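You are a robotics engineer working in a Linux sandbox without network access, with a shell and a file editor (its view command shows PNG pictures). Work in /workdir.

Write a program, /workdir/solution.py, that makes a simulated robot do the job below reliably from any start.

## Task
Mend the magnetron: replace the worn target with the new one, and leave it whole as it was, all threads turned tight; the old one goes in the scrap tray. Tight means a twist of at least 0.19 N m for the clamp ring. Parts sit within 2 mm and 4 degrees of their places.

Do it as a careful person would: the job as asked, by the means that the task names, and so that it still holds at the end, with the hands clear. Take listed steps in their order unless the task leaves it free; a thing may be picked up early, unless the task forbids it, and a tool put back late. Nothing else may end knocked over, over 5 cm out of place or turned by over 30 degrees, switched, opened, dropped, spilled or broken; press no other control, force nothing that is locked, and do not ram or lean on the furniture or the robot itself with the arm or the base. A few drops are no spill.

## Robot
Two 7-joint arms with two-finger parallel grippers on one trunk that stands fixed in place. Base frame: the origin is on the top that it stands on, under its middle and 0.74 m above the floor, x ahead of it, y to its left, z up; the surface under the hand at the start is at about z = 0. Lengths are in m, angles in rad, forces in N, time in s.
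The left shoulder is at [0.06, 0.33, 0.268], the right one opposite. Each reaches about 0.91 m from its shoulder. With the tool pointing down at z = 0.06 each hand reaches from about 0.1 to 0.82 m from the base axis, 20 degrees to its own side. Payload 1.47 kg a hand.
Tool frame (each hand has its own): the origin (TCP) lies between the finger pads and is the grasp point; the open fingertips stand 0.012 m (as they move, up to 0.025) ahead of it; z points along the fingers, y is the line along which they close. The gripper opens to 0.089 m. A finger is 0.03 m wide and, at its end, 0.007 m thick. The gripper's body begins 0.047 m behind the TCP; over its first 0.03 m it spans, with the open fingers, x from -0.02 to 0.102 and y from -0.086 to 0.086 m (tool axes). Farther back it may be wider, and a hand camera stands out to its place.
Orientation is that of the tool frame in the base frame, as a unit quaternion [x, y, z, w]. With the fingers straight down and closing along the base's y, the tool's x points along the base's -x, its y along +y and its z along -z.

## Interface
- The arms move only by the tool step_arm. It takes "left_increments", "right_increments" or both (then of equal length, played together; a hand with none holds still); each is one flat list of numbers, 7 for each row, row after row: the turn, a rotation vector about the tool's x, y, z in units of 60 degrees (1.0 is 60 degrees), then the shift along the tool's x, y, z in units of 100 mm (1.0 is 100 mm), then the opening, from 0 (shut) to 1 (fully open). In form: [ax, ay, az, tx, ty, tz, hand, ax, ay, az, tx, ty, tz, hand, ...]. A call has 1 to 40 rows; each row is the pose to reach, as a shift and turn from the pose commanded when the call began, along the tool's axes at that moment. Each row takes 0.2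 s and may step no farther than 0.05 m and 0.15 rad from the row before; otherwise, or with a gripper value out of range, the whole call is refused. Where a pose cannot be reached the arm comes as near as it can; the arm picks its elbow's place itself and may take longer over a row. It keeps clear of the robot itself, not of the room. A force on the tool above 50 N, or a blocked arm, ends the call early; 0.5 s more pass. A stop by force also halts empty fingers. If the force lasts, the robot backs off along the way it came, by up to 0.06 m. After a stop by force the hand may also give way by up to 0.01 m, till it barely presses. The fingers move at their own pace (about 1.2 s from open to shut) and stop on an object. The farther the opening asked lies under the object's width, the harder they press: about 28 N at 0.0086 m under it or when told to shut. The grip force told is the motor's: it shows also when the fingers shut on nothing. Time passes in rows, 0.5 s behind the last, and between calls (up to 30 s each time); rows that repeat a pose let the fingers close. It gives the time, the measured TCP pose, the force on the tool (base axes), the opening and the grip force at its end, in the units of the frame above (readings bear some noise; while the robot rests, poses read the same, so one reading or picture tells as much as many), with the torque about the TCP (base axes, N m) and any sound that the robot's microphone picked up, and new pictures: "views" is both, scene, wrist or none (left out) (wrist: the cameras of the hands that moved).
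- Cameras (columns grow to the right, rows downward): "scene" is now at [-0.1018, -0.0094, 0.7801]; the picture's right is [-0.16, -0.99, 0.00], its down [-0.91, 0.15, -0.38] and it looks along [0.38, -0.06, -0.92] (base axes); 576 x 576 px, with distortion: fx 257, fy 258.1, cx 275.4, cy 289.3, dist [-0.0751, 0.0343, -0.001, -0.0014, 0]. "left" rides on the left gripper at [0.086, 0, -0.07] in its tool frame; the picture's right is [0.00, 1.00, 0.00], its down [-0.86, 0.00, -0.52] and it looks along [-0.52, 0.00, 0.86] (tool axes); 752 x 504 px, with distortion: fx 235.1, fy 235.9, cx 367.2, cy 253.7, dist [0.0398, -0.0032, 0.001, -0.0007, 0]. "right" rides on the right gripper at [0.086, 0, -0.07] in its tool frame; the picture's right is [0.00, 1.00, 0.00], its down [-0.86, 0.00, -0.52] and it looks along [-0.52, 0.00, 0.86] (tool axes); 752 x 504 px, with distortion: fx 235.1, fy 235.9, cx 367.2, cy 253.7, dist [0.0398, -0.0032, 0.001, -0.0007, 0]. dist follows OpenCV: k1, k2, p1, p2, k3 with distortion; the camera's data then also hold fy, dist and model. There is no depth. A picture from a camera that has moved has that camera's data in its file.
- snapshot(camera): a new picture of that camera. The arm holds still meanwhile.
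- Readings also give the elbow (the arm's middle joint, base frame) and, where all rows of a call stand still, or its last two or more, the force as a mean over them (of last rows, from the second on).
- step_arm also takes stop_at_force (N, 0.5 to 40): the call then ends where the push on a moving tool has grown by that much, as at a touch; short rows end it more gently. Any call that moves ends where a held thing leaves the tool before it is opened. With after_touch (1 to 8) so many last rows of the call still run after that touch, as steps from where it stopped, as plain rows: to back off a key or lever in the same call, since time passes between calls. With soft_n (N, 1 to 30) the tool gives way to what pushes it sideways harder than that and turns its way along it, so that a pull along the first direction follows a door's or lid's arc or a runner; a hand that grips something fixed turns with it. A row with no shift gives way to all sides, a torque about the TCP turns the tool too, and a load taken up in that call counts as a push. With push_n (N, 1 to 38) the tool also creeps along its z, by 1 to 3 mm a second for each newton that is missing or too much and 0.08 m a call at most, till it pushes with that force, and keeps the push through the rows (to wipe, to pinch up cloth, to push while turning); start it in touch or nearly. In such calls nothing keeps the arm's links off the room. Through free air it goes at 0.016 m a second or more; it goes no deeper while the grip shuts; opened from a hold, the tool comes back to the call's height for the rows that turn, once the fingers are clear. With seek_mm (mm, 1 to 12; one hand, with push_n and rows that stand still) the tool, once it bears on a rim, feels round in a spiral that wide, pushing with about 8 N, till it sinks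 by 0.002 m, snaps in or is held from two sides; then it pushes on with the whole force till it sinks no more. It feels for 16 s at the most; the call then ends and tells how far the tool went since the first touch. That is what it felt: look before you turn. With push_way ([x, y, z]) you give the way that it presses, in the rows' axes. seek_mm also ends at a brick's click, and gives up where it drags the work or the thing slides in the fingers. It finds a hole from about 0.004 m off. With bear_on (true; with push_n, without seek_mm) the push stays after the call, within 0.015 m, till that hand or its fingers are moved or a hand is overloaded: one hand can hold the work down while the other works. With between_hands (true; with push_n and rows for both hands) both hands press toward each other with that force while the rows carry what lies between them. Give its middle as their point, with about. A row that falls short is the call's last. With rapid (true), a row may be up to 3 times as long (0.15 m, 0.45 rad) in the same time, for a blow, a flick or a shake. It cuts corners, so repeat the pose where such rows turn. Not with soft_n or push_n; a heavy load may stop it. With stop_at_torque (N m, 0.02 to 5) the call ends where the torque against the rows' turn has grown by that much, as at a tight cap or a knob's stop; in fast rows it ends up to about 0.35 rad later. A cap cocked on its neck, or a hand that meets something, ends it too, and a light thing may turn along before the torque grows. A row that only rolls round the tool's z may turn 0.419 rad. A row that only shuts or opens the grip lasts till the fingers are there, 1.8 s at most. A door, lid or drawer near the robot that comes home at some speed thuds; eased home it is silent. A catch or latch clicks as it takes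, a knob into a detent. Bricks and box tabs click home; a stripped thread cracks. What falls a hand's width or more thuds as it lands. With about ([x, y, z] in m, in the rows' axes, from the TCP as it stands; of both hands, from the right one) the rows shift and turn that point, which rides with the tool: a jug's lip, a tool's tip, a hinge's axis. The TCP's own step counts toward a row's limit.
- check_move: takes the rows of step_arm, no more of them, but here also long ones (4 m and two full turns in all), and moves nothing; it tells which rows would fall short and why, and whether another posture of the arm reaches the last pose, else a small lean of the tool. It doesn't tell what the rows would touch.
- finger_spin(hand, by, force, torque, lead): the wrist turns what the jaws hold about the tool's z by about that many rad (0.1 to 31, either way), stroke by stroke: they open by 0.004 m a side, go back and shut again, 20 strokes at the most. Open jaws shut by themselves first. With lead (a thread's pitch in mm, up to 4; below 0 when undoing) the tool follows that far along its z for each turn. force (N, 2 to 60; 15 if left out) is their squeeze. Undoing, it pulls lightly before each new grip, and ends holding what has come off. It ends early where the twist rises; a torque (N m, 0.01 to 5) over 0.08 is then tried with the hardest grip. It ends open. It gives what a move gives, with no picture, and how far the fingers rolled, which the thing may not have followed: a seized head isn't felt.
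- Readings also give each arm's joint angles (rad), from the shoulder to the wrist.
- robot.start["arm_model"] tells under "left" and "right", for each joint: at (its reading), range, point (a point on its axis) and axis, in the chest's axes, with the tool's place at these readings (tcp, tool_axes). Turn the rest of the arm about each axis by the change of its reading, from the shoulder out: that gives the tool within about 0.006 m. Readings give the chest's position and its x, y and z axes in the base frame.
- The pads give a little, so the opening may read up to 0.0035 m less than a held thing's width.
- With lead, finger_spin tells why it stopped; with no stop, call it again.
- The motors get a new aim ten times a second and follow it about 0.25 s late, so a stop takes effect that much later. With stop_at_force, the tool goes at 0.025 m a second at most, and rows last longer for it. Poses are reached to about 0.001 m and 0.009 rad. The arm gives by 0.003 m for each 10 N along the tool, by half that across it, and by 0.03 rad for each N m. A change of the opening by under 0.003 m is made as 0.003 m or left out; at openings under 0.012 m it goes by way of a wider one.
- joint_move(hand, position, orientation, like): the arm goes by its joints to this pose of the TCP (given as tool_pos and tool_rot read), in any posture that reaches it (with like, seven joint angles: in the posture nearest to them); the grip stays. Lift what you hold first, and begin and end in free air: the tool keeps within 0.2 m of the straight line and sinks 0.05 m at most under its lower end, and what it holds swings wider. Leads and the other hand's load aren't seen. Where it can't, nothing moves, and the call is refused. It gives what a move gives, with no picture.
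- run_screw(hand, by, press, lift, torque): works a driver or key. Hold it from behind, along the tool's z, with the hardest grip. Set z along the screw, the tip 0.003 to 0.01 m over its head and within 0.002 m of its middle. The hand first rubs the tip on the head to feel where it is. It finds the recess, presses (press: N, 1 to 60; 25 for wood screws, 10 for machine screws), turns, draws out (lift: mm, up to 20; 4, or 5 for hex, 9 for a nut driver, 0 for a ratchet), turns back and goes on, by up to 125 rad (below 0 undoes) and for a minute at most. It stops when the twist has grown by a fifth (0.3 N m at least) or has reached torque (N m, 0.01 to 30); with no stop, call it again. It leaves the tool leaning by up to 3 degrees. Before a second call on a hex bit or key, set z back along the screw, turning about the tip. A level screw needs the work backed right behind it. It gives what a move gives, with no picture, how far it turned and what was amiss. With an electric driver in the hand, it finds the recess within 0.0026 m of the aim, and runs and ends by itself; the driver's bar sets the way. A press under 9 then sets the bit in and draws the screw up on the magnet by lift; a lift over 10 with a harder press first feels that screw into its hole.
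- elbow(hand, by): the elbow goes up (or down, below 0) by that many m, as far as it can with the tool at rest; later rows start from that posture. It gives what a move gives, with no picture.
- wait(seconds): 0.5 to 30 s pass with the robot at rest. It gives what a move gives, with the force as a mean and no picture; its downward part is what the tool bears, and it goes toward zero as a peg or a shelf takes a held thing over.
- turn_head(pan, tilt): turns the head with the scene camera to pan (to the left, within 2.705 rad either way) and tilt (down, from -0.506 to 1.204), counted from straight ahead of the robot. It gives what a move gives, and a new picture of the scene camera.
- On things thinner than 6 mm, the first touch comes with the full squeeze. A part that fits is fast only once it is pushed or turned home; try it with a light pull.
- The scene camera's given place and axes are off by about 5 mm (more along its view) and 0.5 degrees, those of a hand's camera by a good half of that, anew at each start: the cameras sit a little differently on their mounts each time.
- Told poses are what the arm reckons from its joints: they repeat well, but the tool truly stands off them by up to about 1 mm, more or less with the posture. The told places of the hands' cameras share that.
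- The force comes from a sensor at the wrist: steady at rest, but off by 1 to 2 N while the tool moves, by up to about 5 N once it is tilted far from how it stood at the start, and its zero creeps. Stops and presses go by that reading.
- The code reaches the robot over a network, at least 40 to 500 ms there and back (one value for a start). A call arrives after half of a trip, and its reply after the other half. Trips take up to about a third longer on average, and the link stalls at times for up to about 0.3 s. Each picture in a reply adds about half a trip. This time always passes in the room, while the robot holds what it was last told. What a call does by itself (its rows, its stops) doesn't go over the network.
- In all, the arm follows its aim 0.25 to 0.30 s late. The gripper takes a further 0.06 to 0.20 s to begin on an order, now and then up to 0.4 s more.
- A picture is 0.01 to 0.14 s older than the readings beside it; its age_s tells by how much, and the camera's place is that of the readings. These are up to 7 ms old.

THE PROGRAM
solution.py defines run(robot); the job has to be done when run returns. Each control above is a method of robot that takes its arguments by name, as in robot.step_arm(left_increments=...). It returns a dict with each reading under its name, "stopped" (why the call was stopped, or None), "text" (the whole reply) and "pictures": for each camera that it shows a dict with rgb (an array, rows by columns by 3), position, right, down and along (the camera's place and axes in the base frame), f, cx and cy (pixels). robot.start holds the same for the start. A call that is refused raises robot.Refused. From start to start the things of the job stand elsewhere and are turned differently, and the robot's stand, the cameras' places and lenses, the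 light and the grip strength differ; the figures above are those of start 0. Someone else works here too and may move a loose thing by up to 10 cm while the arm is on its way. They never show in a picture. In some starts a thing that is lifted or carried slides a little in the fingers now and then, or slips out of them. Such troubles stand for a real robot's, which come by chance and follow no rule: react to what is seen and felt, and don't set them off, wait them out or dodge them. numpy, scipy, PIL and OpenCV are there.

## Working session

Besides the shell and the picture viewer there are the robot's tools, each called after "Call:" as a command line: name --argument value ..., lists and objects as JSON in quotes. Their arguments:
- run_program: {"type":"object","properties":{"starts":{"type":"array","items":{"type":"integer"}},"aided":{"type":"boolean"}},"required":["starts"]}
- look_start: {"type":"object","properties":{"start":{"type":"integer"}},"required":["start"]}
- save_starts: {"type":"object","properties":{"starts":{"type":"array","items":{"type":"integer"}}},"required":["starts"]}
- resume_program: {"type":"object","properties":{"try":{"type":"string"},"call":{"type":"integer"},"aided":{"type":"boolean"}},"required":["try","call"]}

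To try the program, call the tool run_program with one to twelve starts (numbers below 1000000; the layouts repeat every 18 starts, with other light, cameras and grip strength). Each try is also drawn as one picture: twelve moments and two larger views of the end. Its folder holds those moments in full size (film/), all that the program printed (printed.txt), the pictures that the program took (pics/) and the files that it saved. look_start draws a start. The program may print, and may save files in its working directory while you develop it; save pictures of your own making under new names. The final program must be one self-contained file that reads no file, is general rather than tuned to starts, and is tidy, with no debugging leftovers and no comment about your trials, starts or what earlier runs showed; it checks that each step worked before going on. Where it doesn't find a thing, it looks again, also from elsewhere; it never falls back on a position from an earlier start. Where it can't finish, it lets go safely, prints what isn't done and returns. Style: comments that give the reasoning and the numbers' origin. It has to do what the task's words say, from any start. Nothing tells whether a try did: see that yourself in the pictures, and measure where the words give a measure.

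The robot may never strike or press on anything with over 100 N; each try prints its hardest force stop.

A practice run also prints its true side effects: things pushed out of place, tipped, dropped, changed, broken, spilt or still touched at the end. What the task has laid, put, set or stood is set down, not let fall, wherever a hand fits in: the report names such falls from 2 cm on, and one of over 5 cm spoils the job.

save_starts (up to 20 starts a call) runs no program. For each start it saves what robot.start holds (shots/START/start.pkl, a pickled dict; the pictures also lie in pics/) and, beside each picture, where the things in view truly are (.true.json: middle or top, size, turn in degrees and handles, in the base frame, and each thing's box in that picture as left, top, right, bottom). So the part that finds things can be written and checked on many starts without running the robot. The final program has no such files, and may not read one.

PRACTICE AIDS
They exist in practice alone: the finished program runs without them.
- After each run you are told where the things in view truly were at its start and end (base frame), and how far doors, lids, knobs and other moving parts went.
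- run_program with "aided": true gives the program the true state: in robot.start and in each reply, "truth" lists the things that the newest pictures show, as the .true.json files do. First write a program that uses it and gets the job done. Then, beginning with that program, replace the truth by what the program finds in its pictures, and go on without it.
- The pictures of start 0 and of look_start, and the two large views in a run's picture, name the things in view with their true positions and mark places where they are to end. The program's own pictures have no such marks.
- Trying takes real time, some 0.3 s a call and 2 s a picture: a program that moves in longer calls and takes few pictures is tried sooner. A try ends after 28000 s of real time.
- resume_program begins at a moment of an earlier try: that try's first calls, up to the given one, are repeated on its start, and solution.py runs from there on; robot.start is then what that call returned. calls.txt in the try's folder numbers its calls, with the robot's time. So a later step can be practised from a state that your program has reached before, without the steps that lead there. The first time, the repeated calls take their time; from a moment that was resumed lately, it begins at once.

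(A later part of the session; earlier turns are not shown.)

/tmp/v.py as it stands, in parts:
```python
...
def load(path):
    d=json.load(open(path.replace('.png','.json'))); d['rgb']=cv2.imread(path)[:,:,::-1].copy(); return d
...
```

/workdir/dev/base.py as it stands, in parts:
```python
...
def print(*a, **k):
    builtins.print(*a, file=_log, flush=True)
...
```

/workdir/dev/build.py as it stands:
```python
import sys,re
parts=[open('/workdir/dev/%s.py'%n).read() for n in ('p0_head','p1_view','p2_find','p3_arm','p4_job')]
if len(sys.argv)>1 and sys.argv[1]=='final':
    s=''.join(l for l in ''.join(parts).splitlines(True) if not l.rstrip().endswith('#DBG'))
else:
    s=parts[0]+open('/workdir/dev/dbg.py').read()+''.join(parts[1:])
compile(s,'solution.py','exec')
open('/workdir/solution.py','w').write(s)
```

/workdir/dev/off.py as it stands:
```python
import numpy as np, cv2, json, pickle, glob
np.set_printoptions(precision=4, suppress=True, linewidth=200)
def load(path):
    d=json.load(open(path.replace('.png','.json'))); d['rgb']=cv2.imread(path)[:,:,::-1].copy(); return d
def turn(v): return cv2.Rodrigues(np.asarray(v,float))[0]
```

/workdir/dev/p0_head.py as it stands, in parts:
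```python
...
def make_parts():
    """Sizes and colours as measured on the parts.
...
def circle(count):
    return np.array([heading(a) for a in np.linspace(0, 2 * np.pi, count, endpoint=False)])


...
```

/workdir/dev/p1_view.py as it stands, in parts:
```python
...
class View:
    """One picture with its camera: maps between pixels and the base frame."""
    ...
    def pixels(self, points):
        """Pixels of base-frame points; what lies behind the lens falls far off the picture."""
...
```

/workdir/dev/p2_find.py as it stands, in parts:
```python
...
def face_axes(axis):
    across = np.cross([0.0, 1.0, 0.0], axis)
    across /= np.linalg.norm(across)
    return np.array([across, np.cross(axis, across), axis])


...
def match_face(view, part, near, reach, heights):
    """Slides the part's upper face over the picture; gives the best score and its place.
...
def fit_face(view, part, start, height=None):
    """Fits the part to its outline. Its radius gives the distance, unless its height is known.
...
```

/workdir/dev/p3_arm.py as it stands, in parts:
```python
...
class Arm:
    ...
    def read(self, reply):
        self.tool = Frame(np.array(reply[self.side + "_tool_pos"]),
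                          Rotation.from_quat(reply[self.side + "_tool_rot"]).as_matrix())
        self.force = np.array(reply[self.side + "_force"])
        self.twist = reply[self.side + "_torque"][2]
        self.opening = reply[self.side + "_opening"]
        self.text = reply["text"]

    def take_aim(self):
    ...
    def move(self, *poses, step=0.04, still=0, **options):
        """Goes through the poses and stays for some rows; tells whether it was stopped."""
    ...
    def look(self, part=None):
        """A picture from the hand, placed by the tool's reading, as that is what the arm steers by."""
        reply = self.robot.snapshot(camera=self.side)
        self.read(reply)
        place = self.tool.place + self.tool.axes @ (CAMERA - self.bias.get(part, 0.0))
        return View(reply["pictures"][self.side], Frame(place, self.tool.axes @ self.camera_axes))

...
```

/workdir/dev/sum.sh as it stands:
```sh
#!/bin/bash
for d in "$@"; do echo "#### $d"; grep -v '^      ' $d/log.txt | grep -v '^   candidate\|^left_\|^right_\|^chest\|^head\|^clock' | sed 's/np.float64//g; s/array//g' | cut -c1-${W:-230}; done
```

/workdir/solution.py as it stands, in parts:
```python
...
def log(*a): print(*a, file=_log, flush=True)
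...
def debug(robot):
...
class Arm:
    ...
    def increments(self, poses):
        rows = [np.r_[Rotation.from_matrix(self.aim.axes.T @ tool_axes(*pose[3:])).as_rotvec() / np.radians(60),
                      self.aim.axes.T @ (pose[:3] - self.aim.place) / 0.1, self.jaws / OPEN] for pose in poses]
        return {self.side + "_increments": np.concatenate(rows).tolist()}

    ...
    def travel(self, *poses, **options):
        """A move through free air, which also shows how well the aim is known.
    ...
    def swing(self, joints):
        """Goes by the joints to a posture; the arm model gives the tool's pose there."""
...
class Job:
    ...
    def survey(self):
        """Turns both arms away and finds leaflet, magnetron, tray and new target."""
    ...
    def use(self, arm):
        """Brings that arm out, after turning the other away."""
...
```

Call:
run_program --starts '[0,1]' --aided true

```text
start 0: the program crashed; ended at 7 s after 4 calls; force stops 0; side effects: none; picture: runs/013_start0/film.png
truly, at the start (base frame, m): new target middle [0.273, -0.216, 0.023], turned -113.0 degrees; clamp ring middle [0.15, -0.1, 0.121], turned -90.0 degrees; ground shield middle [0.15, -0.1, 0.11], turned -90.0 degrees; worn target middle [0.15, -0.1, 0.123], turned -90.0 degrees; scrap top [0.19, 0.14, 0.004], turned -90.0 degrees; target rest middle [0.27, -0.215, 0.009], turned -113.0 degrees; leaflet middle [0.487, -0.003, 0.133], turned -85.0 degrees; scrap tray middle [0.19, 0.14, 0.011], turned -90.0 degrees
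truly, at the end (base frame, m): new target middle [0.273, -0.216, 0.023], turned -113.0 degrees; clamp ring middle [0.15, -0.1, 0.121], turned -90.0 degrees; ground shield middle [0.15, -0.1, 0.11], turned -90.0 degrees; worn target middle [0.15, -0.1, 0.123], turned -90.0 degrees; scrap top [0.19, 0.14, 0.004], turned -90.0 degrees; swab tub middle [0.548, 0.438, 0.069], turned -93.0 degrees; target rest middle [0.27, -0.215, 0.009], turned -113.0 degrees
Traceback (most recent call last):
  File "solution.py", line 1158, in run
    job.attempt(steps[0][0])
    ~~~~~~~~~~~^^^^^^^^^^^^^
  File "solution.py", line 1126, in attempt
    return step()
  File "solution.py", line 656, in survey
    views.append(arm.look())
                 ~~~~~~~~^^
  File "solution.py", line 505, in look
    self.read(reply)
    ~~~~~~~~~^^^^^^^
  File "solution.py", line 405, in read
    self.tool = Frame(np.array(reply[self.side + "_tool_pos"]),
                               ~~~~~^^^^^^^^^^^^^^^^^^^^^^^^^
KeyError: 'left_tool_pos'

start 1: the program crashed; ended at 6 s after 4 calls; force stops 0; side effects: none; picture: runs/013_start1/film.png
truly, at the start (base frame, m): new target middle [0.126, 0.045, 0.023], turned -64.0 degrees; clamp ring middle [0.15, 0.2, 0.121], turned -90.0 degrees; ground shield middle [0.15, 0.2, 0.11], turned -90.0 degrees; worn target middle [0.15, 0.2, 0.123], turned -90.0 degrees; scrap top [0.19, 0.44, 0.004], turned -90.0 degrees; leaflet middle [0.435, 0.263, 0.133], turned -77.0 degrees; scrap tray middle [0.19, 0.44, 0.011], turned -90.0 degrees
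truly, at the end (base frame, m): new target middle [0.126, 0.045, 0.023], turned -64.0 degrees; clamp ring middle [0.15, 0.2, 0.121], turned -90.0 degrees; ground shield middle [0.15, 0.2, 0.11], turned -90.0 degrees; worn target middle [0.15, 0.2, 0.123], turned -90.0 degrees; scrap top [0.19, 0.44, 0.004], turned -90.0 degrees; leaflet middle [0.435, 0.263, 0.133], turned -77.0 degrees
Traceback (most recent call last):
  File "solution.py", line 1158, in run
    job.attempt(steps[0][0])
    ~~~~~~~~~~~^^^^^^^^^^^^^
  File "solution.py", line 1126, in attempt
    return step()
  File "solution.py", line 656, in survey
    views.append(arm.look())
                 ~~~~~~~~^^
  File "solution.py", line 505, in look
    self.read(reply)
    ~~~~~~~~~^^^^^^^
  File "solution.py", line 405, in read
    self.tool = Frame(np.array(reply[self.side + "_tool_pos"]),
                               ~~~~~^^^^^^^^^^^^^^^^^^^^^^^^^
KeyError: 'left_tool_pos'
```

```bash
cd /workdir && cat > dev/ed.py <<'EOF'
def sub(f,a,b,n=1):
    s=open(f).read(); assert a in s,(f,a); open(f,'w').write(s.replace(a,b) if n==0 else s.replace(a,b,n))
def block(f,start,end,new):
    s=open(f).read(); a=s.index(start); b=s.index(end,a+1) if end else len(s); open(f,'w').write(s[:a]+new+s[b:])
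p0,p1,p2,p3,p4=['/workdir/dev/%s.py'%n for n in ('p0_head','p1_view','p2_find','p3_arm','p4_job')]
EOF
python3 - <<'EOF'
exec(open('/workdir/dev/ed.py').read())
sub(p3,'''        reply = self.robot.snapshot(camera=self.side)
        self.read(reply)
''','''        self.move(self.pose, views="wrist")
''')
sub(p3,'return View(reply["pictures"][self.side], Frame','return View(self.pictures[self.side], Frame')
sub(p3,'        self.text = reply["text"]\n','        self.text, self.pictures = reply["text"], reply.get("pictures")\n')
EOF
python3 dev/build.py
```

```text
(no output)
```

Call:
run_program --starts '[0,1]' --aided true

```text
start 0: the program ran to its end; ended at 730 s after 326 calls; force stops 0; side effects: none; picture: runs/014_start0/film.png
truly, at the start (base frame, m): new target middle [0.273, -0.216, 0.023], turned -113.0 degrees; clamp ring middle [0.15, -0.1, 0.121], turned -90.0 degrees; ground shield middle [0.15, -0.1, 0.11], turned -90.0 degrees; worn target middle [0.15, -0.1, 0.123], turned -90.0 degrees; scrap top [0.19, 0.14, 0.004], turned -90.0 degrees; target rest middle [0.27, -0.215, 0.009], turned -113.0 degrees; leaflet middle [0.487, -0.003, 0.133], turned -85.0 degrees; scrap tray middle [0.19, 0.14, 0.011], turned -90.0 degrees
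truly, at the end (base frame, m): new target middle [0.15, -0.1, 0.123], turned -111.0 degrees; clamp ring middle [0.15, -0.1, 0.121], turned -26.0 degrees; ground shield middle [0.15, -0.1, 0.11], turned -40.0 degrees; worn target middle [0.189, 0.138, 0.009], turned -45.0 degrees; scrap top [0.19, 0.14, 0.004], turned -90.0 degrees; swab tub middle [0.548, 0.438, 0.069], turned -93.0 degrees; vacuum fitting middle [0.552, 0.344, 0.02], turned -93.0 degrees

start 1: the program ran to its end; ended at 56 s after 116 calls; force stops 0; side effects: none; picture: runs/014_start1/film.png
truly, at the start (base frame, m): new target middle [0.126, 0.045, 0.023], turned -64.0 degrees; clamp ring middle [0.15, 0.2, 0.121], turned -90.0 degrees; ground shield middle [0.15, 0.2, 0.11], turned -90.0 degrees; worn target middle [0.15, 0.2, 0.123], turned -90.0 degrees; scrap top [0.19, 0.44, 0.004], turned -90.0 degrees; leaflet middle [0.435, 0.263, 0.133], turned -77.0 degrees; scrap tray middle [0.19, 0.44, 0.011], turned -90.0 degrees
truly, at the end (base frame, m): new target middle [0.126, 0.045, 0.023], turned -64.0 degrees; clamp ring middle [0.15, 0.2, 0.121], turned -90.0 degrees; ground shield middle [0.15, 0.2, 0.11], turned -90.0 degrees; worn target middle [0.15, 0.2, 0.123], turned -90.0 degrees; scrap top [0.19, 0.44, 0.004], turned -90.0 degrees; target rest middle [0.124, 0.044, 0.009], turned -64.0 degrees; leaflet middle [0.435, 0.263, 0.133], turned -77.0 degrees; scrap tray middle [0.19, 0.44, 0.011], turned -90.0 degrees
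Stopped: the wrist has no room to turn at the magnetron. Not done: measuring the magnetron, taking the shield off, unscrewing the clamp ring, scrapping the worn target, fitting the new target, tightening the clamp ring, pressing the shield home.
```

```bash
cd /workdir && dev/sum.sh runs/014_start0; sed -n 1,60p runs/014_start1/log.txt | grep -v candidate | cut -c1-300
```

```text
#### runs/014_start0
== survey
leaflet 0.9780634880065918 [0.4   0.003 0.   ] 4.0 TRUE@2 leaflet [0.487, -0.003, 0.133] yaw -85.0 tilt 0
found shield ((1.2594764471054076), ([ 0.1512, -0.0935,  0.135 ])) TRUE@11 shield [0.15, -0.1, 0.11] yaw -90.0 tilt 0
tray 0.9955279231071472 [0.19 0.14 0.  ] 0.0 TRUE@2 scrap tray [0.19, 0.14, 0.011] yaw -90.0 tilt 0
found new target ((1.0155877828598023), ([ 0.2745, -0.2093,  0.028 ])) TRUE@11 new target [0.273, -0.216, 0.023] yaw -113.0 tilt 0
== find_axis
   measure shield score 0.95 [ 149.4 -100.6  135. ] (([ 149., -101.,  135.]), ([0. , 0.3]), (0.75)) TRUE@25 shield [0.15, -0.1, 0.11] yaw -90.0 tilt 0
   measure shield score 0.93 [154.8 -98.8 135. ] (([154.2, -99.4, 135. ]), ([-0.4, -0.6]), (0.76)) TRUE@27 shield [0.15, -0.1, 0.11] yaw -90.0 tilt 0
axis by sight [151.1 -98.7   0. ]
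axis by touch [151.  -98.8  -1.5] [-0.  0. -0.] [-105.  -45.   15.]
== take_off_shield
   measure shield score 0.80 [ 151.1 -101.   136.5] (([ 152.1, -101.6,  137.2]), ([-0.2,  0.2]), (0.64)) TRUE@51 shield [0.151, -0.1, 0.11] yaw -90.0 tilt 0
bias shield [ 2.7  1.2 -3.7]
   measure shield score 0.78 [151.3 -99.4 133.6] (([150.4, -98.2, 132.8]), ([ 0.3, -0.3]), (0.71)) TRUE@53 shield [0.151, -0.1, 0.11] yaw -90.0 tilt 0
   hold [-1.   0.3 -7.1] nominal [ 0.   0.  -7.9]
   measure shield score 0.94 [319.5 -59.7  47. ] (([319.4, -59.7,  47.1]), ([-1.2, -0.1]), (0.83)) TRUE@63 shield [0.319, -0.061, 0.025] yaw -45.0 tilt 0
== take_off_ring
   measure ring score 0.91 [ 151.2 -101.1  131.5] (([ 150.6, -100.6,  131. ]), ([0.1, 0.2]), (0.93)) TRUE@67 ring [0.15, -0.1, 0.121] yaw -90.0 tilt 0
bias ring [ 0.9  1.6 -2.5]
ring free after 10
   measure ring score 0.87 [151.3 -98.4 140.9] (([151.3, -98.2, 140.9]), ([-0.2, -0. ]), (0.92)) TRUE@117 ring [0.15, -0.099, 0.133] yaw 27.0 tilt 0
   hold [-0.  -0.2  8.5] nominal [0.  0.  8.5]
   measure ring score 0.99 [320.   39.4  15. ] (([320.1,  39. ,  15.6]), ([-0.2,  0.3]), (0.89)) TRUE@127 ring [0.32, 0.039, 0.009] yaw -78.0 tilt 0
== scrap_worn_target
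   measure worn target score 0.76 [193.9 140.   14. ] (([193.8, 140.2,  14. ]), ([0. , 0.8]), (0.79)) TRUE@143 worn target [0.189, 0.138, 0.009] yaw -45.0 tilt 0
tray 0.8913790583610535 [0.198 0.14  0.   ] 0.0 TRUE@144 scrap tray [0.19, 0.14, 0.011] yaw -90.0 tilt 0
== fit_new_target
   measure new target score 0.67 [ 274.5 -217.8   28. ] (([ 275. , -217.2,   27.9]), ([-0.1, -1.4]), (0.72)) TRUE@149 new target [0.273, -0.216, 0.023] yaw -113.0 tilt 0
   measure new target score 0.89 [ 275.  -217.2   28. ] (([ 275.5, -217. ,   28. ]), ([ 0.7, -0.5]), (0.82)) TRUE@151 new target [0.273, -0.216, 0.023] yaw -113.0 tilt 0
   measure new target score 0.79 [149.6 -97.2 146.6] (([150.7, -98. , 147.3]), ([ 2.6, -0.2]), (0.85)) TRUE@158 new target [0.148, -0.098, 0.143] yaw -114.0 tilt 0
   hold [-0.6 -0.3 17.8] nominal [ 0.   0.  18.5]
   lean 1.9477322345725605
   offered at [ 0.6 -0.1  2.7] TRUE@162 new target [0.147, -0.098, 0.125] yaw -113.0 tilt 1
   sought [ 3.8 -2.4  0.1] clock: 378.5
left joints allow a turn about the tool's z of: [3.491, -2.443]
the left tool went since the first touch: [0.0031, -0.0021, -0.0027]
   measure new target score 0.76 [ 154.3 -102.3  129.6] (([ 153. , -100.5,  127.5]), ([ 2., -1.]), (0.88)) TRUE@164 new target [0.15, -0.1, 0.123] yaw -112.0 tilt 0
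   hold [-0.3 -0.2 16.9] nominal [ 0.   0.  18.5]
   pushes [8.  9.4 1.9 6.4]
   measure new target score 0.89 [ 154.7 -101.8  129.5] (([ 153.6, -100.8,  127.8]), ([ 1.5, -0.7]), (0.92)) TRUE@172 new target [0.15, -0.1, 0.123] yaw -111.0 tilt 0
   target off by [ 2.6 -2.1  1.3]
== fit_ring
   measure ring score 1.00 [320.1  39.4  15. ] (([320.3,  39.4,  15.1]), ([-0.3, -0.5]), (0.9)) TRUE@177 ring [0.32, 0.039, 0.009] yaw -78.0 tilt 0
   measure ring score 0.99 [320.3  38.9  18. ] (([320. ,  39.7,  17.1]), ([-0.3, -0. ]), (0.92)) TRUE@179 ring [0.32, 0.039, 0.009] yaw -78.0 tilt 0
   measure ring score 0.85 [151.3 -98.9 153.7] (([150.7, -98.1, 153.1]), ([ 0.7, -0.4]), (0.88)) TRUE@186 ring [0.15, -0.099, 0.146] yaw -33.0 tilt 0
   hold [-1.  -0.1  9.1] nominal [0.  0.  8.5]
   lean 0.7544255792282927
   offered at [-0.3  0.   8.1] TRUE@190 ring [0.152, -0.101, 0.129] yaw -33.0 tilt 0
   sought [-1.5  0.9  3. ] clock: 428.6
left joints allow a turn about the tool's z of: [3.665, -2.443]
the left tool went since the first touch: [-0.0015, 0.0009, -0.005]
stopped in row 4 (left hand): it sank and bears again, or is held from two sides; the commanded pose is now the measured one
   measure ring score 0.82 [151.  -98.8 131.5] (([151.2, -99. , 131.6]), ([0.4, 0. ]), (0.83)) TRUE@192 ring [0.15, -0.1, 0.124] yaw -33.0 tilt 0
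   hold [-0.8 -0.1  9. ] nominal [-0.   0.   8.5]
   turned 119.99999999999997 TRUE@196 ring [0.15, -0.1, 0.124] yaw -153.0 tilt 0
   turned 239.99999999999994 TRUE@200 ring [0.15, -0.1, 0.123] yaw 87.0 tilt 0
   turned 359.9999999999999 TRUE@204 ring [0.15, -0.1, 0.123] yaw -33.0 tilt 0
   turned 479.9999999999999 TRUE@208 ring [0.15, -0.1, 0.123] yaw -153.0 tilt 0
   turned 599.9999999999998 TRUE@212 ring [0.15, -0.1, 0.122] yaw 87.0 tilt 0
   turned 719.9999999999998 TRUE@216 ring [0.15, -0.1, 0.122] yaw -32.0 tilt 0
   turned 839.9999999999998 TRUE@220 ring [0.15, -0.1, 0.122] yaw -152.0 tilt 0
   turned 959.9999999999998 TRUE@224 ring [0.15, -0.1, 0.121] yaw 88.0 tilt 0
   turned 1063.3792907021307 TRUE@228 ring [0.15, -0.1, 0.121] yaw -15.0 tilt 0
   measure ring score 0.82 [151.  -98.3 128.5] (([151.4, -99.1, 129.2]), ([0.1, 0.1]), (0.89)) TRUE@238 ring [0.15, -0.1, 0.121] yaw -26.0 tilt 0
   ring off by [ 0.4 -0.3  0.7]
== fit_shield
   measure shield score 0.08 [317.3 -76.9  44. ] None TRUE@244 shield [0.291, -0.111, 0.025] yaw -45.0 tilt 0
found shield ((0.09058498144149779), ([ 0.2933, -0.1105,  0.05  ])) TRUE@244 shield [0.291, -0.111, 0.025] yaw -45.0 tilt 0
!! TROUBLE Lost('the shield is not in sight') ['TRUE@244 ground shield [0.291, -0.111, 0.025] yaw -45.0 tilt 0', 'TRUE@244 clamp ring [0.15, -0.1, 0.121] yaw -26.0 tilt 0', 'TRUE@244 worn target [0.189, 0.138, 0.009] yaw -45.0 til
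found shield ((0.9469092845916748), ([ 0.2965, -0.1116,  0.05  ])) TRUE@249 shield [0.291, -0.111, 0.025] yaw -45.0 tilt 0
== fit_shield
   measure shield score 0.93 [ 292.1 -108.7   47. ] (([ 291.3, -109.2,   47.5]), ([-0.3,  0.8]), (0.88)) TRUE@254 shield [0.291, -0.111, 0.025] yaw -45.0 tilt 0
   measure shield score 0.89 [ 292.7 -111.9   50. ] (([ 292. , -109.9,   48.2]), ([0. , 0.8]), (0.81)) TRUE@256 shield [0.291, -0.111, 0.025] yaw -45.0 tilt 0
   measure shield score 0.81 [149.8 -98.2 196.3] (([148.8, -97.5, 195.7]), ([-0.1,  0.2]), (0.73)) TRUE@263 shield [0.149, -0.099, 0.172] yaw -45.0 tilt 0
   hold [-2.2  0.2 -7.3] nominal [ 0.   0.  -7.9]
   lean -0.20771960918666868
   offered at [ 0.1 -0.3  8.4] TRUE@268 shield [0.15, -0.1, 0.111] yaw -40.0 tilt 1
   sought [-0.9  1.   8.7] clock: 614.4
left joints allow a turn about the tool's z of: [3.665, -2.443]
the left tool went since the first touch: [-0.0009, 0.0012, 0.0002]
stopped in row 4 (left hand): it sank and bears again, or is held from two sides; the commanded pose is now the measured one
   measure shield score 0.71 [151.1 -99.1 136.3] (([149.6, -97.4, 134.4]), ([0.6, 0.6]), (0.69)) TRUE@270 shield [0.15, -0.099, 0.111] yaw -40.0 tilt 1
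   hold [-2.9  0.2  0.5] nominal [ 0.4  0.  -7.9]
!! TROUBLE Trouble("the shield doesn't go onto its seat") ['TRUE@270 ground shield [0.15, -0.099, 0.111] yaw -40.0 tilt 1', 'TRUE@270 clamp ring [0.15, -0.1, 0.121] yaw -26.0 tilt 0', 'TRUE@270 worn target [0.189, 0.138, 0.009] ya
   measure shield score 0.95 [317.7 -59.9  47. ] (([317.5, -59.6,  47.6]), ([-1.2,  0.2]), (0.83)) TRUE@279 shield [0.317, -0.061, 0.025] yaw 5.0 tilt 0
== fit_shield
   measure shield score 0.94 [317.1 -59.7  47. ] (([317.5, -59.7,  47.6]), ([-1.3, -0.2]), (0.83)) TRUE@284 shield [0.317, -0.061, 0.025] yaw 5.0 tilt 0
   measure shield score 0.94 [319.2 -59.7  50. ] (([317.2, -59.8,  48.2]), ([-1.3,  0. ]), (0.75)) TRUE@286 shield [0.317, -0.061, 0.025] yaw 5.0 tilt 0
   measure shield score 0.78 [150.5 -97.6 196.7] (([149.7, -97.1, 196. ]), ([0.2, 0.5]), (0.69)) TRUE@293 shield [0.15, -0.098, 0.173] yaw -40.0 tilt 0
   hold [-1.9  0.2 -7.2] nominal [ 0.   0.  -7.9]
   lean -0.22601823144353467
   offered at [-0.2 -0.1  1.1] TRUE@298 shield [0.151, -0.1, 0.111] yaw -40.0 tilt 1
   sought [-0.6 -0.7  0.9] clock: 687.2
left joints allow a turn about the tool's z of: [4.363, -2.443]
the left tool went since the first touch: [-0.0005, -0.0006, -0.0003]
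   measure shield score 0.78 [149.8 -98.8 134.5] (([150.1, -99.1, 134.5]), ([ 0.6, -0.5]), (0.72)) TRUE@300 shield [0.15, -0.101, 0.111] yaw -41.0 tilt 1
   hold [-2.5  0.2 -7.2] nominal [-0.6  0.  -7.9]
   shield proud by 1.2
   shield proud by 0.4
== survey
      #1 t=0.8 l [337.2 503.  420.1] e [ 0.1 -0.2  0.1] yaw 180 tilt [0. 0.] F [-0.3 -0.6  0.1] Tz 0.0 op 0.0888 0.1 
      #2 t=2.4 r [339.5  15.  420. ] e [-0.5  0.2  0. ] yaw 180 tilt [0.1 0.1] F [0.1 0.2 0.4] Tz 0.0 op 0.0888 0.0 
      #3 t=6.0 l [366.5 330.4 438. ] e [0. 0. 0.] yaw 0 tilt [0.2 0. ] F [ 0.   0.3 -0.6] Tz 0.01 op 0.0888 0.0 {'swing': [0.028, -0.501, -0.019, 1.902, -0.01, 1.738, 0.012]}
      #4 t=6.9 l [366.4 330.6 438.1] e [-0.1  0.2  0.1] yaw 0 tilt [0.2 0. ] F [-0.1  0.1 -0.3] Tz 0.01 op 0.0888 0.1 {'views': 'wrist'}
      #5 t=9.4 l [233.6 673.3 384.4] e [0. 0. 0.] yaw 63 tilt [-0.1 -0.1] F [-0.2  0.   0.2] Tz -0.01 op 0.0888 0.0 {'swing': [-1.126, -0.297, 0.019, 1.895, 0.005, 1.545, -0.007]}
      #6 t=12.1 l [-244.5  769.8  330.5] e [0. 0. 0.] yaw 125 tilt [-0.2 -0.2] F [ 0.3  0.2 -0.1] Tz 0.02 op 0.0888 0.0 {'swing': [-2.101, 0.199, -0.086, 1.503, 0.014, 1.442, -0.007]}
      #7 t=15.5 r [ 366.2 -330.4  438.1] e [0. 0. 0.] yaw -0 tilt [0.1 0.1] F [ 0.   0.2 -0.3] Tz 0.0 op 0.0888 0.2 {'swing': [-0.01, -0.501, 0.005, 1.901, 0.003, 1.74, -0.003]}
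      #8 t=16.3 r [ 366.5 -330.1  438.2] e [0.3 0.3 0.1] yaw 0 tilt [0.1 0.1] F [ 0.   0.3 -0.3] Tz 0.0 op 0.0888 0.0 {'views': 'wrist'}
      #9 t=18.7 r [ 233.8 -672.9  384.6] e [0. 0. 0.] yaw -63 tilt [-0.1  0.1] F [0.3 0.1 0. ] Tz 0.0 op 0.0888 0.1 {'swing': [-1.138, -0.297, 0.03, 1.895, 0.009, 1.545, -0.012]}
      #10 t=21.4 r [-245.3 -769.4  330.4] e [0. 0. 0.] yaw -125 tilt [ 0.  -0.3] F [ 0.3  0.3 -0.1] Tz 0.0 op 0.0888 0.1 {'swing': [-2.122, 0.197, -0.066, 1.506, 0.017, 1.436, -0.012]}
      #11 turn_head {'pan': 0.0, 'tilt': 1.2}
leaflet 0.9761334419250488 [0.344  0.2547 0.    ] 12.000000000000002 TRUE@6 leaflet [0.435, 0.263, 0.133] yaw -77.0 tilt 0
found shield (np.float64(1.1932094931602477), array([0.1482, 0.2043, 0.135 ])) TRUE@11 shield [0.15, 0.2, 0.11] yaw -90.0 tilt 0
tray 0.9941477179527283 [0.19 0.44 0.  ] 0.0 TRUE@5 scrap tray [0.19, 0.44, 0.011] yaw -90.0 tilt 0
found new target (np.float64(1.0312386512756349), array([0.1159, 0.0544, 0.01  ])) TRUE@11 new target [0.126, 0.045, 0.023] yaw -64.0 tilt 0
== find_axis
      #12 t=26.5 r [ 236.8 -672.   384. ] e [0. 0. 0.] yaw -63 tilt [ 0.  -0.4] F [ 0.1 -0.2 -0.1] Tz 0.0 op 0.0888 0.0 {'swing': [-1.141, -0.304, 0.038, 1.906, 0.01, 1.534, -0.003]}
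      #13 t=29.4 r [ 366.6 -330.3  438.4] e [0. 0. 0.] yaw -0 tilt [ 0.1 -0.1] F [0.2 0.1 0.2] Tz 0.01 op 0.0888 0.0 {'swing': [-0.005, -0.499, 0.003, 1.899, 0.0, 1.74, 0.0]}
      check [0.148 0.204 0.127 0.785 0.   ] right hand would fall short: row 3 (row 3: the arm would meet the other arm; short by 0.081 m and 0.0 rad; no clear posture reaches the last pose from here; it does with the tool turned by [0.192, 0.1
      check [0.148 0.204 0.127 1.178 0.   ] every row is in reach
      #16 t=34.2 r [149.  203.8 210.3] e [ 0.8 -0.5  0.3] yaw 67 tilt [ 0.2 -0. ] F [ 0.5  0.1 -0.3] Tz 0.0 op 0.0888 0.0 
      check [0.148 0.204 0.127 0.829 0.   ] every row is in reach
      check [0.148 0.204 0.127 1.527 0.   ] every row is in reach
      check [0.148 0.204 0.127 0.567 0.   ] right hand would fall short: row 1 (row 1: the arm would meet the other arm; short by 0.016 m and 0.122 rad; no clear posture reaches the last pose from here; it does with the tool turned by [0.227, 0
      check [0.148 0.204 0.127 1.789 0.   ] right hand would fall short: row 1 (row 1: the arm would meet the other arm; short by 0.036 m and 0.262 rad; no clear posture reaches the last pose from here; it does with the tool turned by [-0.052, 
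      check [0.148 0.204 0.127 0.567 0.   ] right hand would fall short: row 1 (row 1: the arm would meet the other arm; short by 0.016 m and 0.122 rad; no clear posture reaches the last pose from here; it does with the tool turned by [0.227, 0
      check [0.148 0.204 0.127 1.789 0.   ] right hand would fall short: row 1 (row 1: the arm would meet the other arm; short by 0.036 m and 0.262 rad; no clear posture reaches the last pose from here; it does with the tool turned by [-0.052, 
      check [0.148 0.204 0.127 0.567 0.   ] right hand would fall short: row 1 (row 1: the arm would meet the other arm; short by 0.016 m and 0.122 rad; no clear posture reaches the last pose from here; it does with the tool turned by [0.227, 0
      check [0.148 0.204 0.127 1.789 0.   ] right hand would fall short: row 1 (row 1: the arm would meet the other arm; short by 0.036 m and 0.262 rad; no clear posture reaches the last pose from here; it does with the tool turned by [-0.052, 
      check [0.148 0.204 0.127 0.567 0.   ] right hand would fall short: row 1 (row 1: the arm would meet the other arm; short by 0.016 m and 0.122 rad; no clear posture reaches the last pose from here; it does with the tool turned by [0.227, 0
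      check [0.148 0.204 0.127 1.789 0.   ] right hand would fall short: row 1 (row 1: the arm would meet the other arm; short by 0.036 m and 0.262 rad; no clear posture reaches the last pose from here; it does with the tool turned by [-0.052, 
      check [0.148 0.204 0.127 0.567 0.   ] right hand would fall short: row 1 (row 1: the arm would meet the other arm; short by 0.016 m and 0.122 rad; no clear posture reaches the last pose from here; it does with the tool turned by [0.227, 0
      check [0.148 0.204 0.127 1.789 0.   ] right hand would fall short: row 1 (row 1: the arm would meet the other arm; short by 0.036 m and 0.262 rad; no clear posture reaches the last pose from here; it does with the tool turned by [-0.052, 
      check [0.148 0.204 0.127 0.567 0.   ] right hand would fall short: row 1 (row 1: the arm would meet the other arm; short by 0.016 m and 0.122 rad; no clear posture reaches the last pose from here; it does with the tool turned by [0.227, 0
      check [0.148 0.204 0.127 1.789 0.   ] right hand would fall short: row 1 (row 1: the arm would meet the other arm; short by 0.036 m and 0.262 rad; no clear posture reaches the last pose from here; it does with the tool turned by [-0.052, 
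      check [0.148 0.204 0.127 0.567 0.   ] right hand would fall short: row 1 (row 1: the arm would meet the other arm; short by 0.016 m and 0.122 rad; no clear posture reaches the last pose from here; it does with the tool turned by [0.227, 0
      check [0.148 0.204 0.127 1.789 0.   ] right hand would fall short: row 1 (row 1: the arm would meet the other arm; short by 0.036 m and 0.262 rad; no clear posture reaches the last pose from here; it does with the tool turned by [-0.052, 
!! TROUBLE Trouble('the wrist has no room to turn at the magnetron') ['TRUE@32 ground shield [0.15, 0.2, 0.11] yaw -90.0 tilt 0', 'TRUE@32 clamp ring [0.15, 0.2, 0.121] yaw -90.0 tilt 0', 'TRUE@32 worn target [0.15, 0.2, 0.123] yaw -90.0 tilt 0', 'TRUE@32 new target [0.126, 0.045, 0.023] yaw -64.0 t
      #33 t=37.8 r [147.9 204.8 210.2] e [-0.3  0.5  0.2] yaw 67 tilt [ 0.2 -0. ] F [ 0.3  0.3 -0.2] Tz 0.0 op 0.0888 0.1 
      #34 t=38.6 r [148.  204.8 210.2] e [-0.2  0.5  0.2] yaw 67 tilt [ 0.2 -0. ] F [ 0.3  0.3 -0.2] Tz 0.0 op 0.0888 0.0 
== find_axis
      check [0.148 0.204 0.127 0.785 0.   ] right hand would fall short: row 1, 2 (row 1: the arm would meet the other arm; short by 0.0 m and 0.175 rad; no clear posture reaches the last pose from here; it does with the tool turned by [0.192, 
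      check [0.148 0.204 0.127 1.178 0.   ] every row is in reach
      #37 t=39.7 r [148.  204.8 210.2] e [-0.2  0.5  0.2] yaw 67 tilt [ 0.2 -0. ] F [ 0.3  0.3 -0.2] Tz -0.01 op 0.0888 0.1 
      check [0.148 0.204 0.127 0.829 0.   ] every row is in reach
      check [0.148 0.204 0.127 1.527 0.   ] every row is in reach
      check [0.148 0.204 0.127 0.567 0.   ] right hand would fall short: row 1 (row 1: the arm would meet the other arm; short by 0.019 m and 0.14 rad; no clear posture reaches the last pose from here; it does with the tool turned by [0.227, 0.
      check [0.148 0.204 0.127 1.789 0.   ] right hand would fall short: row 1 (row 1: the arm would meet the other arm; short by 0.039 m and 0.297 rad; no clear posture reaches the last pose from here; it does with the tool turned by [-0.052, 
      check [0.148 0.204 0.127 0.567 0.   ] right hand would fall short: row 1 (row 1: the arm would meet the other arm; short by 0.019 m and 0.14 rad; no clear posture reaches the last pose from here; it does with the tool turned by [0.227, 0.
      check [0.148 0.204 0.127 1.789 0.   ] right hand would fall short: row 1 (row 1: the arm would meet the other arm; short by 0.039 m and 0.297 rad; no clear posture reaches the last pose from here; it does with the tool turned by [-0.052, 
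```

```bash
cd /workdir && python3 dev/build.py && cat >> solution.py <<'EOF'


def run(robot):
    debug(robot)
    job = Job(robot); job.survey(); job.use(job.main); arm = job.main
    other = [a for a in job.arms if a is not arm][0]
    M = job.room.cathode; sg = np.sign(M[1])
    arm.travel(np.r_[0.3, M[1]*0.3, 0.25, 0, 0]); arm.travel(np.r_[0.24, M[1]*0.7, 0.21, 0, 0])
    for q1 in (-2.18, -1.7, -2.7):
        try:
            other.swing([q1, 0.2, 0, 1.5, 0, 1.44, 0])
        except Exception as e:
            log('swing', q1, e); continue
        for op, z in ((0.0887, 0.127), (0.074, 0.127), (0.061, 0.138)):
            arm.jaws = op
            out = ''
            for yaw in range(-105, 106, 15):
                y = np.radians(yaw*sg)
                t = robot.check_move(**arm.increments([np.r_[0.24, M[1]*0.7, 0.21, y, 0], np.r_[0.15, 0.2*sg, 0.21, y, 0], np.r_[0.15, 0.2*sg, z, y, 0]]))['text']
                out += ' %4s' % (yaw if 'every row' in t else 'o' if 'other arm' in t else 'x')
            log('MAP', q1, op, z, out)
EOF
ls runs/014_start0/pics/*left.png | tr '\n' ' '
```

```text
runs/014_start0/pics/000_left.png runs/014_start0/pics/005_left.png runs/014_start0/pics/030_left.png runs/014_start0/pics/033_left.png runs/014_start0/pics/066_left.png runs/014_start0/pics/069_left.png runs/014_start0/pics/081_left.png runs/014_start0/pics/086_left.png runs/014_start0/pics/148_left.png runs/014_start0/pics/160_left.png runs/014_start0/pics/177_left.png runs/014_start0/pics/179_left.png runs/014_start0/pics/184_left.png runs/014_start0/pics/186_left.png runs/014_start0/pics/194_left.png runs/014_start0/pics/201_left.png runs/014_start0/pics/209_left.png runs/014_start0/pics/215_left.png runs/014_start0/pics/217_left.png runs/014_start0/pics/224_left.png runs/014_start0/pics/231_left.png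 runs/014_start0/pics/282_left.png runs/014_start0/pics/288_left.png runs/014_start0/pics/292_left.png runs/014_start0/pics/298_left.png runs/014_start0/pics/300_left.png runs/014_start0/pics/307_left.png runs/014_start0/pics/315_left.png runs/014_start0/pics/324_left.png runs/014_start0/pics/329_left.png runs/014_start0/pics/332_left.png runs/014_start0/pics/339_left.png runs/014_start0/pics/347_left.png 
```

Call:
run_program --starts '[1,2]' --aided true

```text
start 1: the program ran to its end; ended at 55 s after 153 calls; force stops 0; side effects: none; picture: runs/015_start1/film.png
truly, at the start (base frame, m): new target middle [0.126, 0.045, 0.023], turned -64.0 degrees; clamp ring middle [0.15, 0.2, 0.121], turned -90.0 degrees; ground shield middle [0.15, 0.2, 0.11], turned -90.0 degrees; worn target middle [0.15, 0.2, 0.123], turned -90.0 degrees; scrap top [0.19, 0.44, 0.004], turned -90.0 degrees; leaflet middle [0.435, 0.263, 0.133], turned -77.0 degrees; scrap tray middle [0.19, 0.44, 0.011], turned -90.0 degrees
truly, at the end (base frame, m): new target middle [0.126, 0.045, 0.023], turned -64.0 degrees; clamp ring middle [0.15, 0.2, 0.121], turned -90.0 degrees; ground shield middle [0.15, 0.2, 0.11], turned -90.0 degrees; worn target middle [0.15, 0.2, 0.123], turned -90.0 degrees; scrap top [0.19, 0.44, 0.004], turned -90.0 degrees; target rest middle [0.124, 0.044, 0.009], turned -64.0 degrees; leaflet middle [0.435, 0.263, 0.133], turned -77.0 degrees; scrap tray middle [0.19, 0.44, 0.011], turned -90.0 degrees

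start 2: the program ran to its end; ended at 80 s after 153 calls; force stops 0; side effects: none; picture: runs/015_start2/film.png
truly, at the start (base frame, m): new target middle [0.219, -0.363, 0.023], turned -56.0 degrees; clamp ring middle [0.15, -0.2, 0.121], turned -90.0 degrees; ground shield middle [0.15, -0.2, 0.11], turned -90.0 degrees; worn target middle [0.15, -0.2, 0.123], turned -90.0 degrees; scrap top [0.19, 0.04, 0.004], turned -90.0 degrees; leaflet middle [0.476, -0.313, 0.133], turned -98.0 degrees; target rest middle [0.216, -0.365, 0.009], turned -56.0 degrees; scrap tray middle [0.19, 0.04, 0.011], turned -90.0 degrees
truly, at the end (base frame, m): new target middle [0.219, -0.363, 0.023], turned -56.0 degrees; clamp ring middle [0.15, -0.2, 0.121], turned -90.0 degrees; ground shield middle [0.15, -0.2, 0.11], turned -90.0 degrees; worn target middle [0.15, -0.2, 0.123], turned -90.0 degrees; scrap top [0.19, 0.04, 0.004], turned -90.0 degrees; scrap tray middle [0.19, 0.04, 0.011], turned -90.0 degrees; target rest middle [0.216, -0.365, 0.009], turned -56.0 degrees; leaflet middle [0.476, -0.313, 0.133], turned -98.0 degrees
```

```bash
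cd /workdir && grep -h 'MAP\|^swing' runs/015_start1/log.txt runs/015_start2/log.txt; cat dev/p0_head.py dev/off.py dev/p1_view.py dev/p2_find.py > /tmp/v.py; cat > /tmp/t5.py <<'EOF'
exec(open('/tmp/v.py').read())
import sys
shield,ring,worn,new=make_parts()
C=np.array([[0,1,0],[-0.857,0,-0.515],[-0.515,0,0.857]]).T
cases=[('066',shield,0.135),('086',ring,0.13),('209',new,0.128),('194',new,0.147),('201',new,0.128),('282',ring,0.13)]
ims=[]
for n,part,z in cases:
    pic=load('runs/014_start0/pics/%s_left.png'%n); v=View(pic); p=np.array([0.15,-0.1,z])
    s,pl=match_face(v,part,p,0.01,z+np.array([-0.003,0,0.003])); fit=fit_face(v,part,pl)
    R=v.axes@C.T
    print(n,part.name,(fit.place*1000).round(1),((fit.place-p)@R*1000).round(1),np.degrees(fit.axis[:2]).round(1),fit.share)
    c=v.pixels(fit.place).astype(int); h=85 if part is shield else 65; k=600/(2*h)
    im=cv2.resize(pic['rgb'][c[1]-h:c[1]+h,c[0]-h:c[0]+h,::-1],(600,600),interpolation=cv2.INTER_CUBIC)
    for r in filter(None,(part.radius,part.hole)):
        for q in v.pixels(fit.place+circle(36)@face_axes(fit.axis)*r):
            cv2.circle(im,tuple(((q-c+h+0.5)*k-0.5).round().astype(int).tolist()),1,(0,255,0),-1)
    ims.append(im)
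cv2.imwrite('/tmp/m2.png',np.vstack([np.hstack(ims[i:i+3]) for i in range(0,len(ims),3)]))
EOF
python3 /tmp/t5.py
```

```text
MAP -2.18 0.0887 0.127  -105  -90  -75  -60  -45  -30  -15    0   15   30   45   60   75    o    o
MAP -2.18 0.074 0.127  -105  -90  -75  -60  -45  -30  -15    0   15   30   45   60   75    o    o
MAP -2.18 0.061 0.138  -105  -90  -75  -60  -45  -30  -15    0   15   30   45   60   75    o    o
MAP -1.7 0.0887 0.127  -105  -90  -75  -60  -45  -30  -15    o    o    o   45   60    o    o    o
MAP -1.7 0.074 0.127  -105  -90  -75  -60  -45  -30  -15    o    o    o   45   60    o    o    o
MAP -1.7 0.061 0.138  -105  -90  -75  -60  -45  -30  -15    o    o    o   45   60    o    o    o
MAP -2.7 0.0887 0.127  -105  -90  -75  -60  -45  -30  -15    0   15    o    o   60   75   90    o
MAP -2.7 0.074 0.127  -105  -90  -75  -60  -45  -30  -15    0   15    o    o   60   75   90    o
MAP -2.7 0.061 0.138  -105  -90  -75  -60  -45  -30  -15    0   15    o    o   60   75   90    o
MAP -2.18 0.0887 0.127  -105  -90  -75  -60  -45  -30  -15    0   15   30   45   60   75    o    o
MAP -2.18 0.074 0.127  -105  -90  -75  -60  -45  -30  -15    0   15   30   45   60   75    o    o
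MAP -2.18 0.061 0.138  -105  -90  -75  -60  -45  -30  -15    0   15   30   45   60   75    o    o
MAP -1.7 0.0887 0.127  -105  -90  -75  -60  -45  -30  -15    o    o    o   45   60    o    o    o
MAP -1.7 0.074 0.127  -105  -90  -75  -60  -45  -30  -15    o    o    o   45   60    o    o    o
MAP -1.7 0.061 0.138  -105  -90  -75  -60  -45  -30  -15    o    o    o   45   60    o    o    o
MAP -2.7 0.0887 0.127  -105  -90  -75  -60  -45  -30  -15    0   15    o    o   60   75   90    o
MAP -2.7 0.074 0.127  -105  -90  -75  -60  -45  -30  -15    0   15    o    o   60   75   90    o
MAP -2.7 0.061 0.138  -105  -90  -75  -60  -45  -30  -15    0   15    o    o   60   75   90    o
066 shield [ 150.7 -102.9  136.4] [ 2.6  1.6 -1.4] [-0.2  0.1] 0.6458333333333334
086 ring [ 149.1 -102.2  130.1] [ 0.9  2.1 -0.1] [-0.   0.2] 0.9375
209 new target [ 151.5 -104.3  129.5] [ 4.1  1.9 -1.5] [ 1.3 -0.5] 0.9305555555555556
194 new target [ 148.8 -101.7  149. ] [ 0.4  2.  -1.9] [ 2.4 -0.1] 0.8611111111111112
201 new target [ 150.7 -103.6  129.2] [ 3.1  2.  -1.2] [ 1.9 -1.2] 0.8888888888888888
282 ring [ 149.5 -102.5  130.7] [ 1.4  2.2 -0.7] [0.1 0.3] 0.8958333333333334
```

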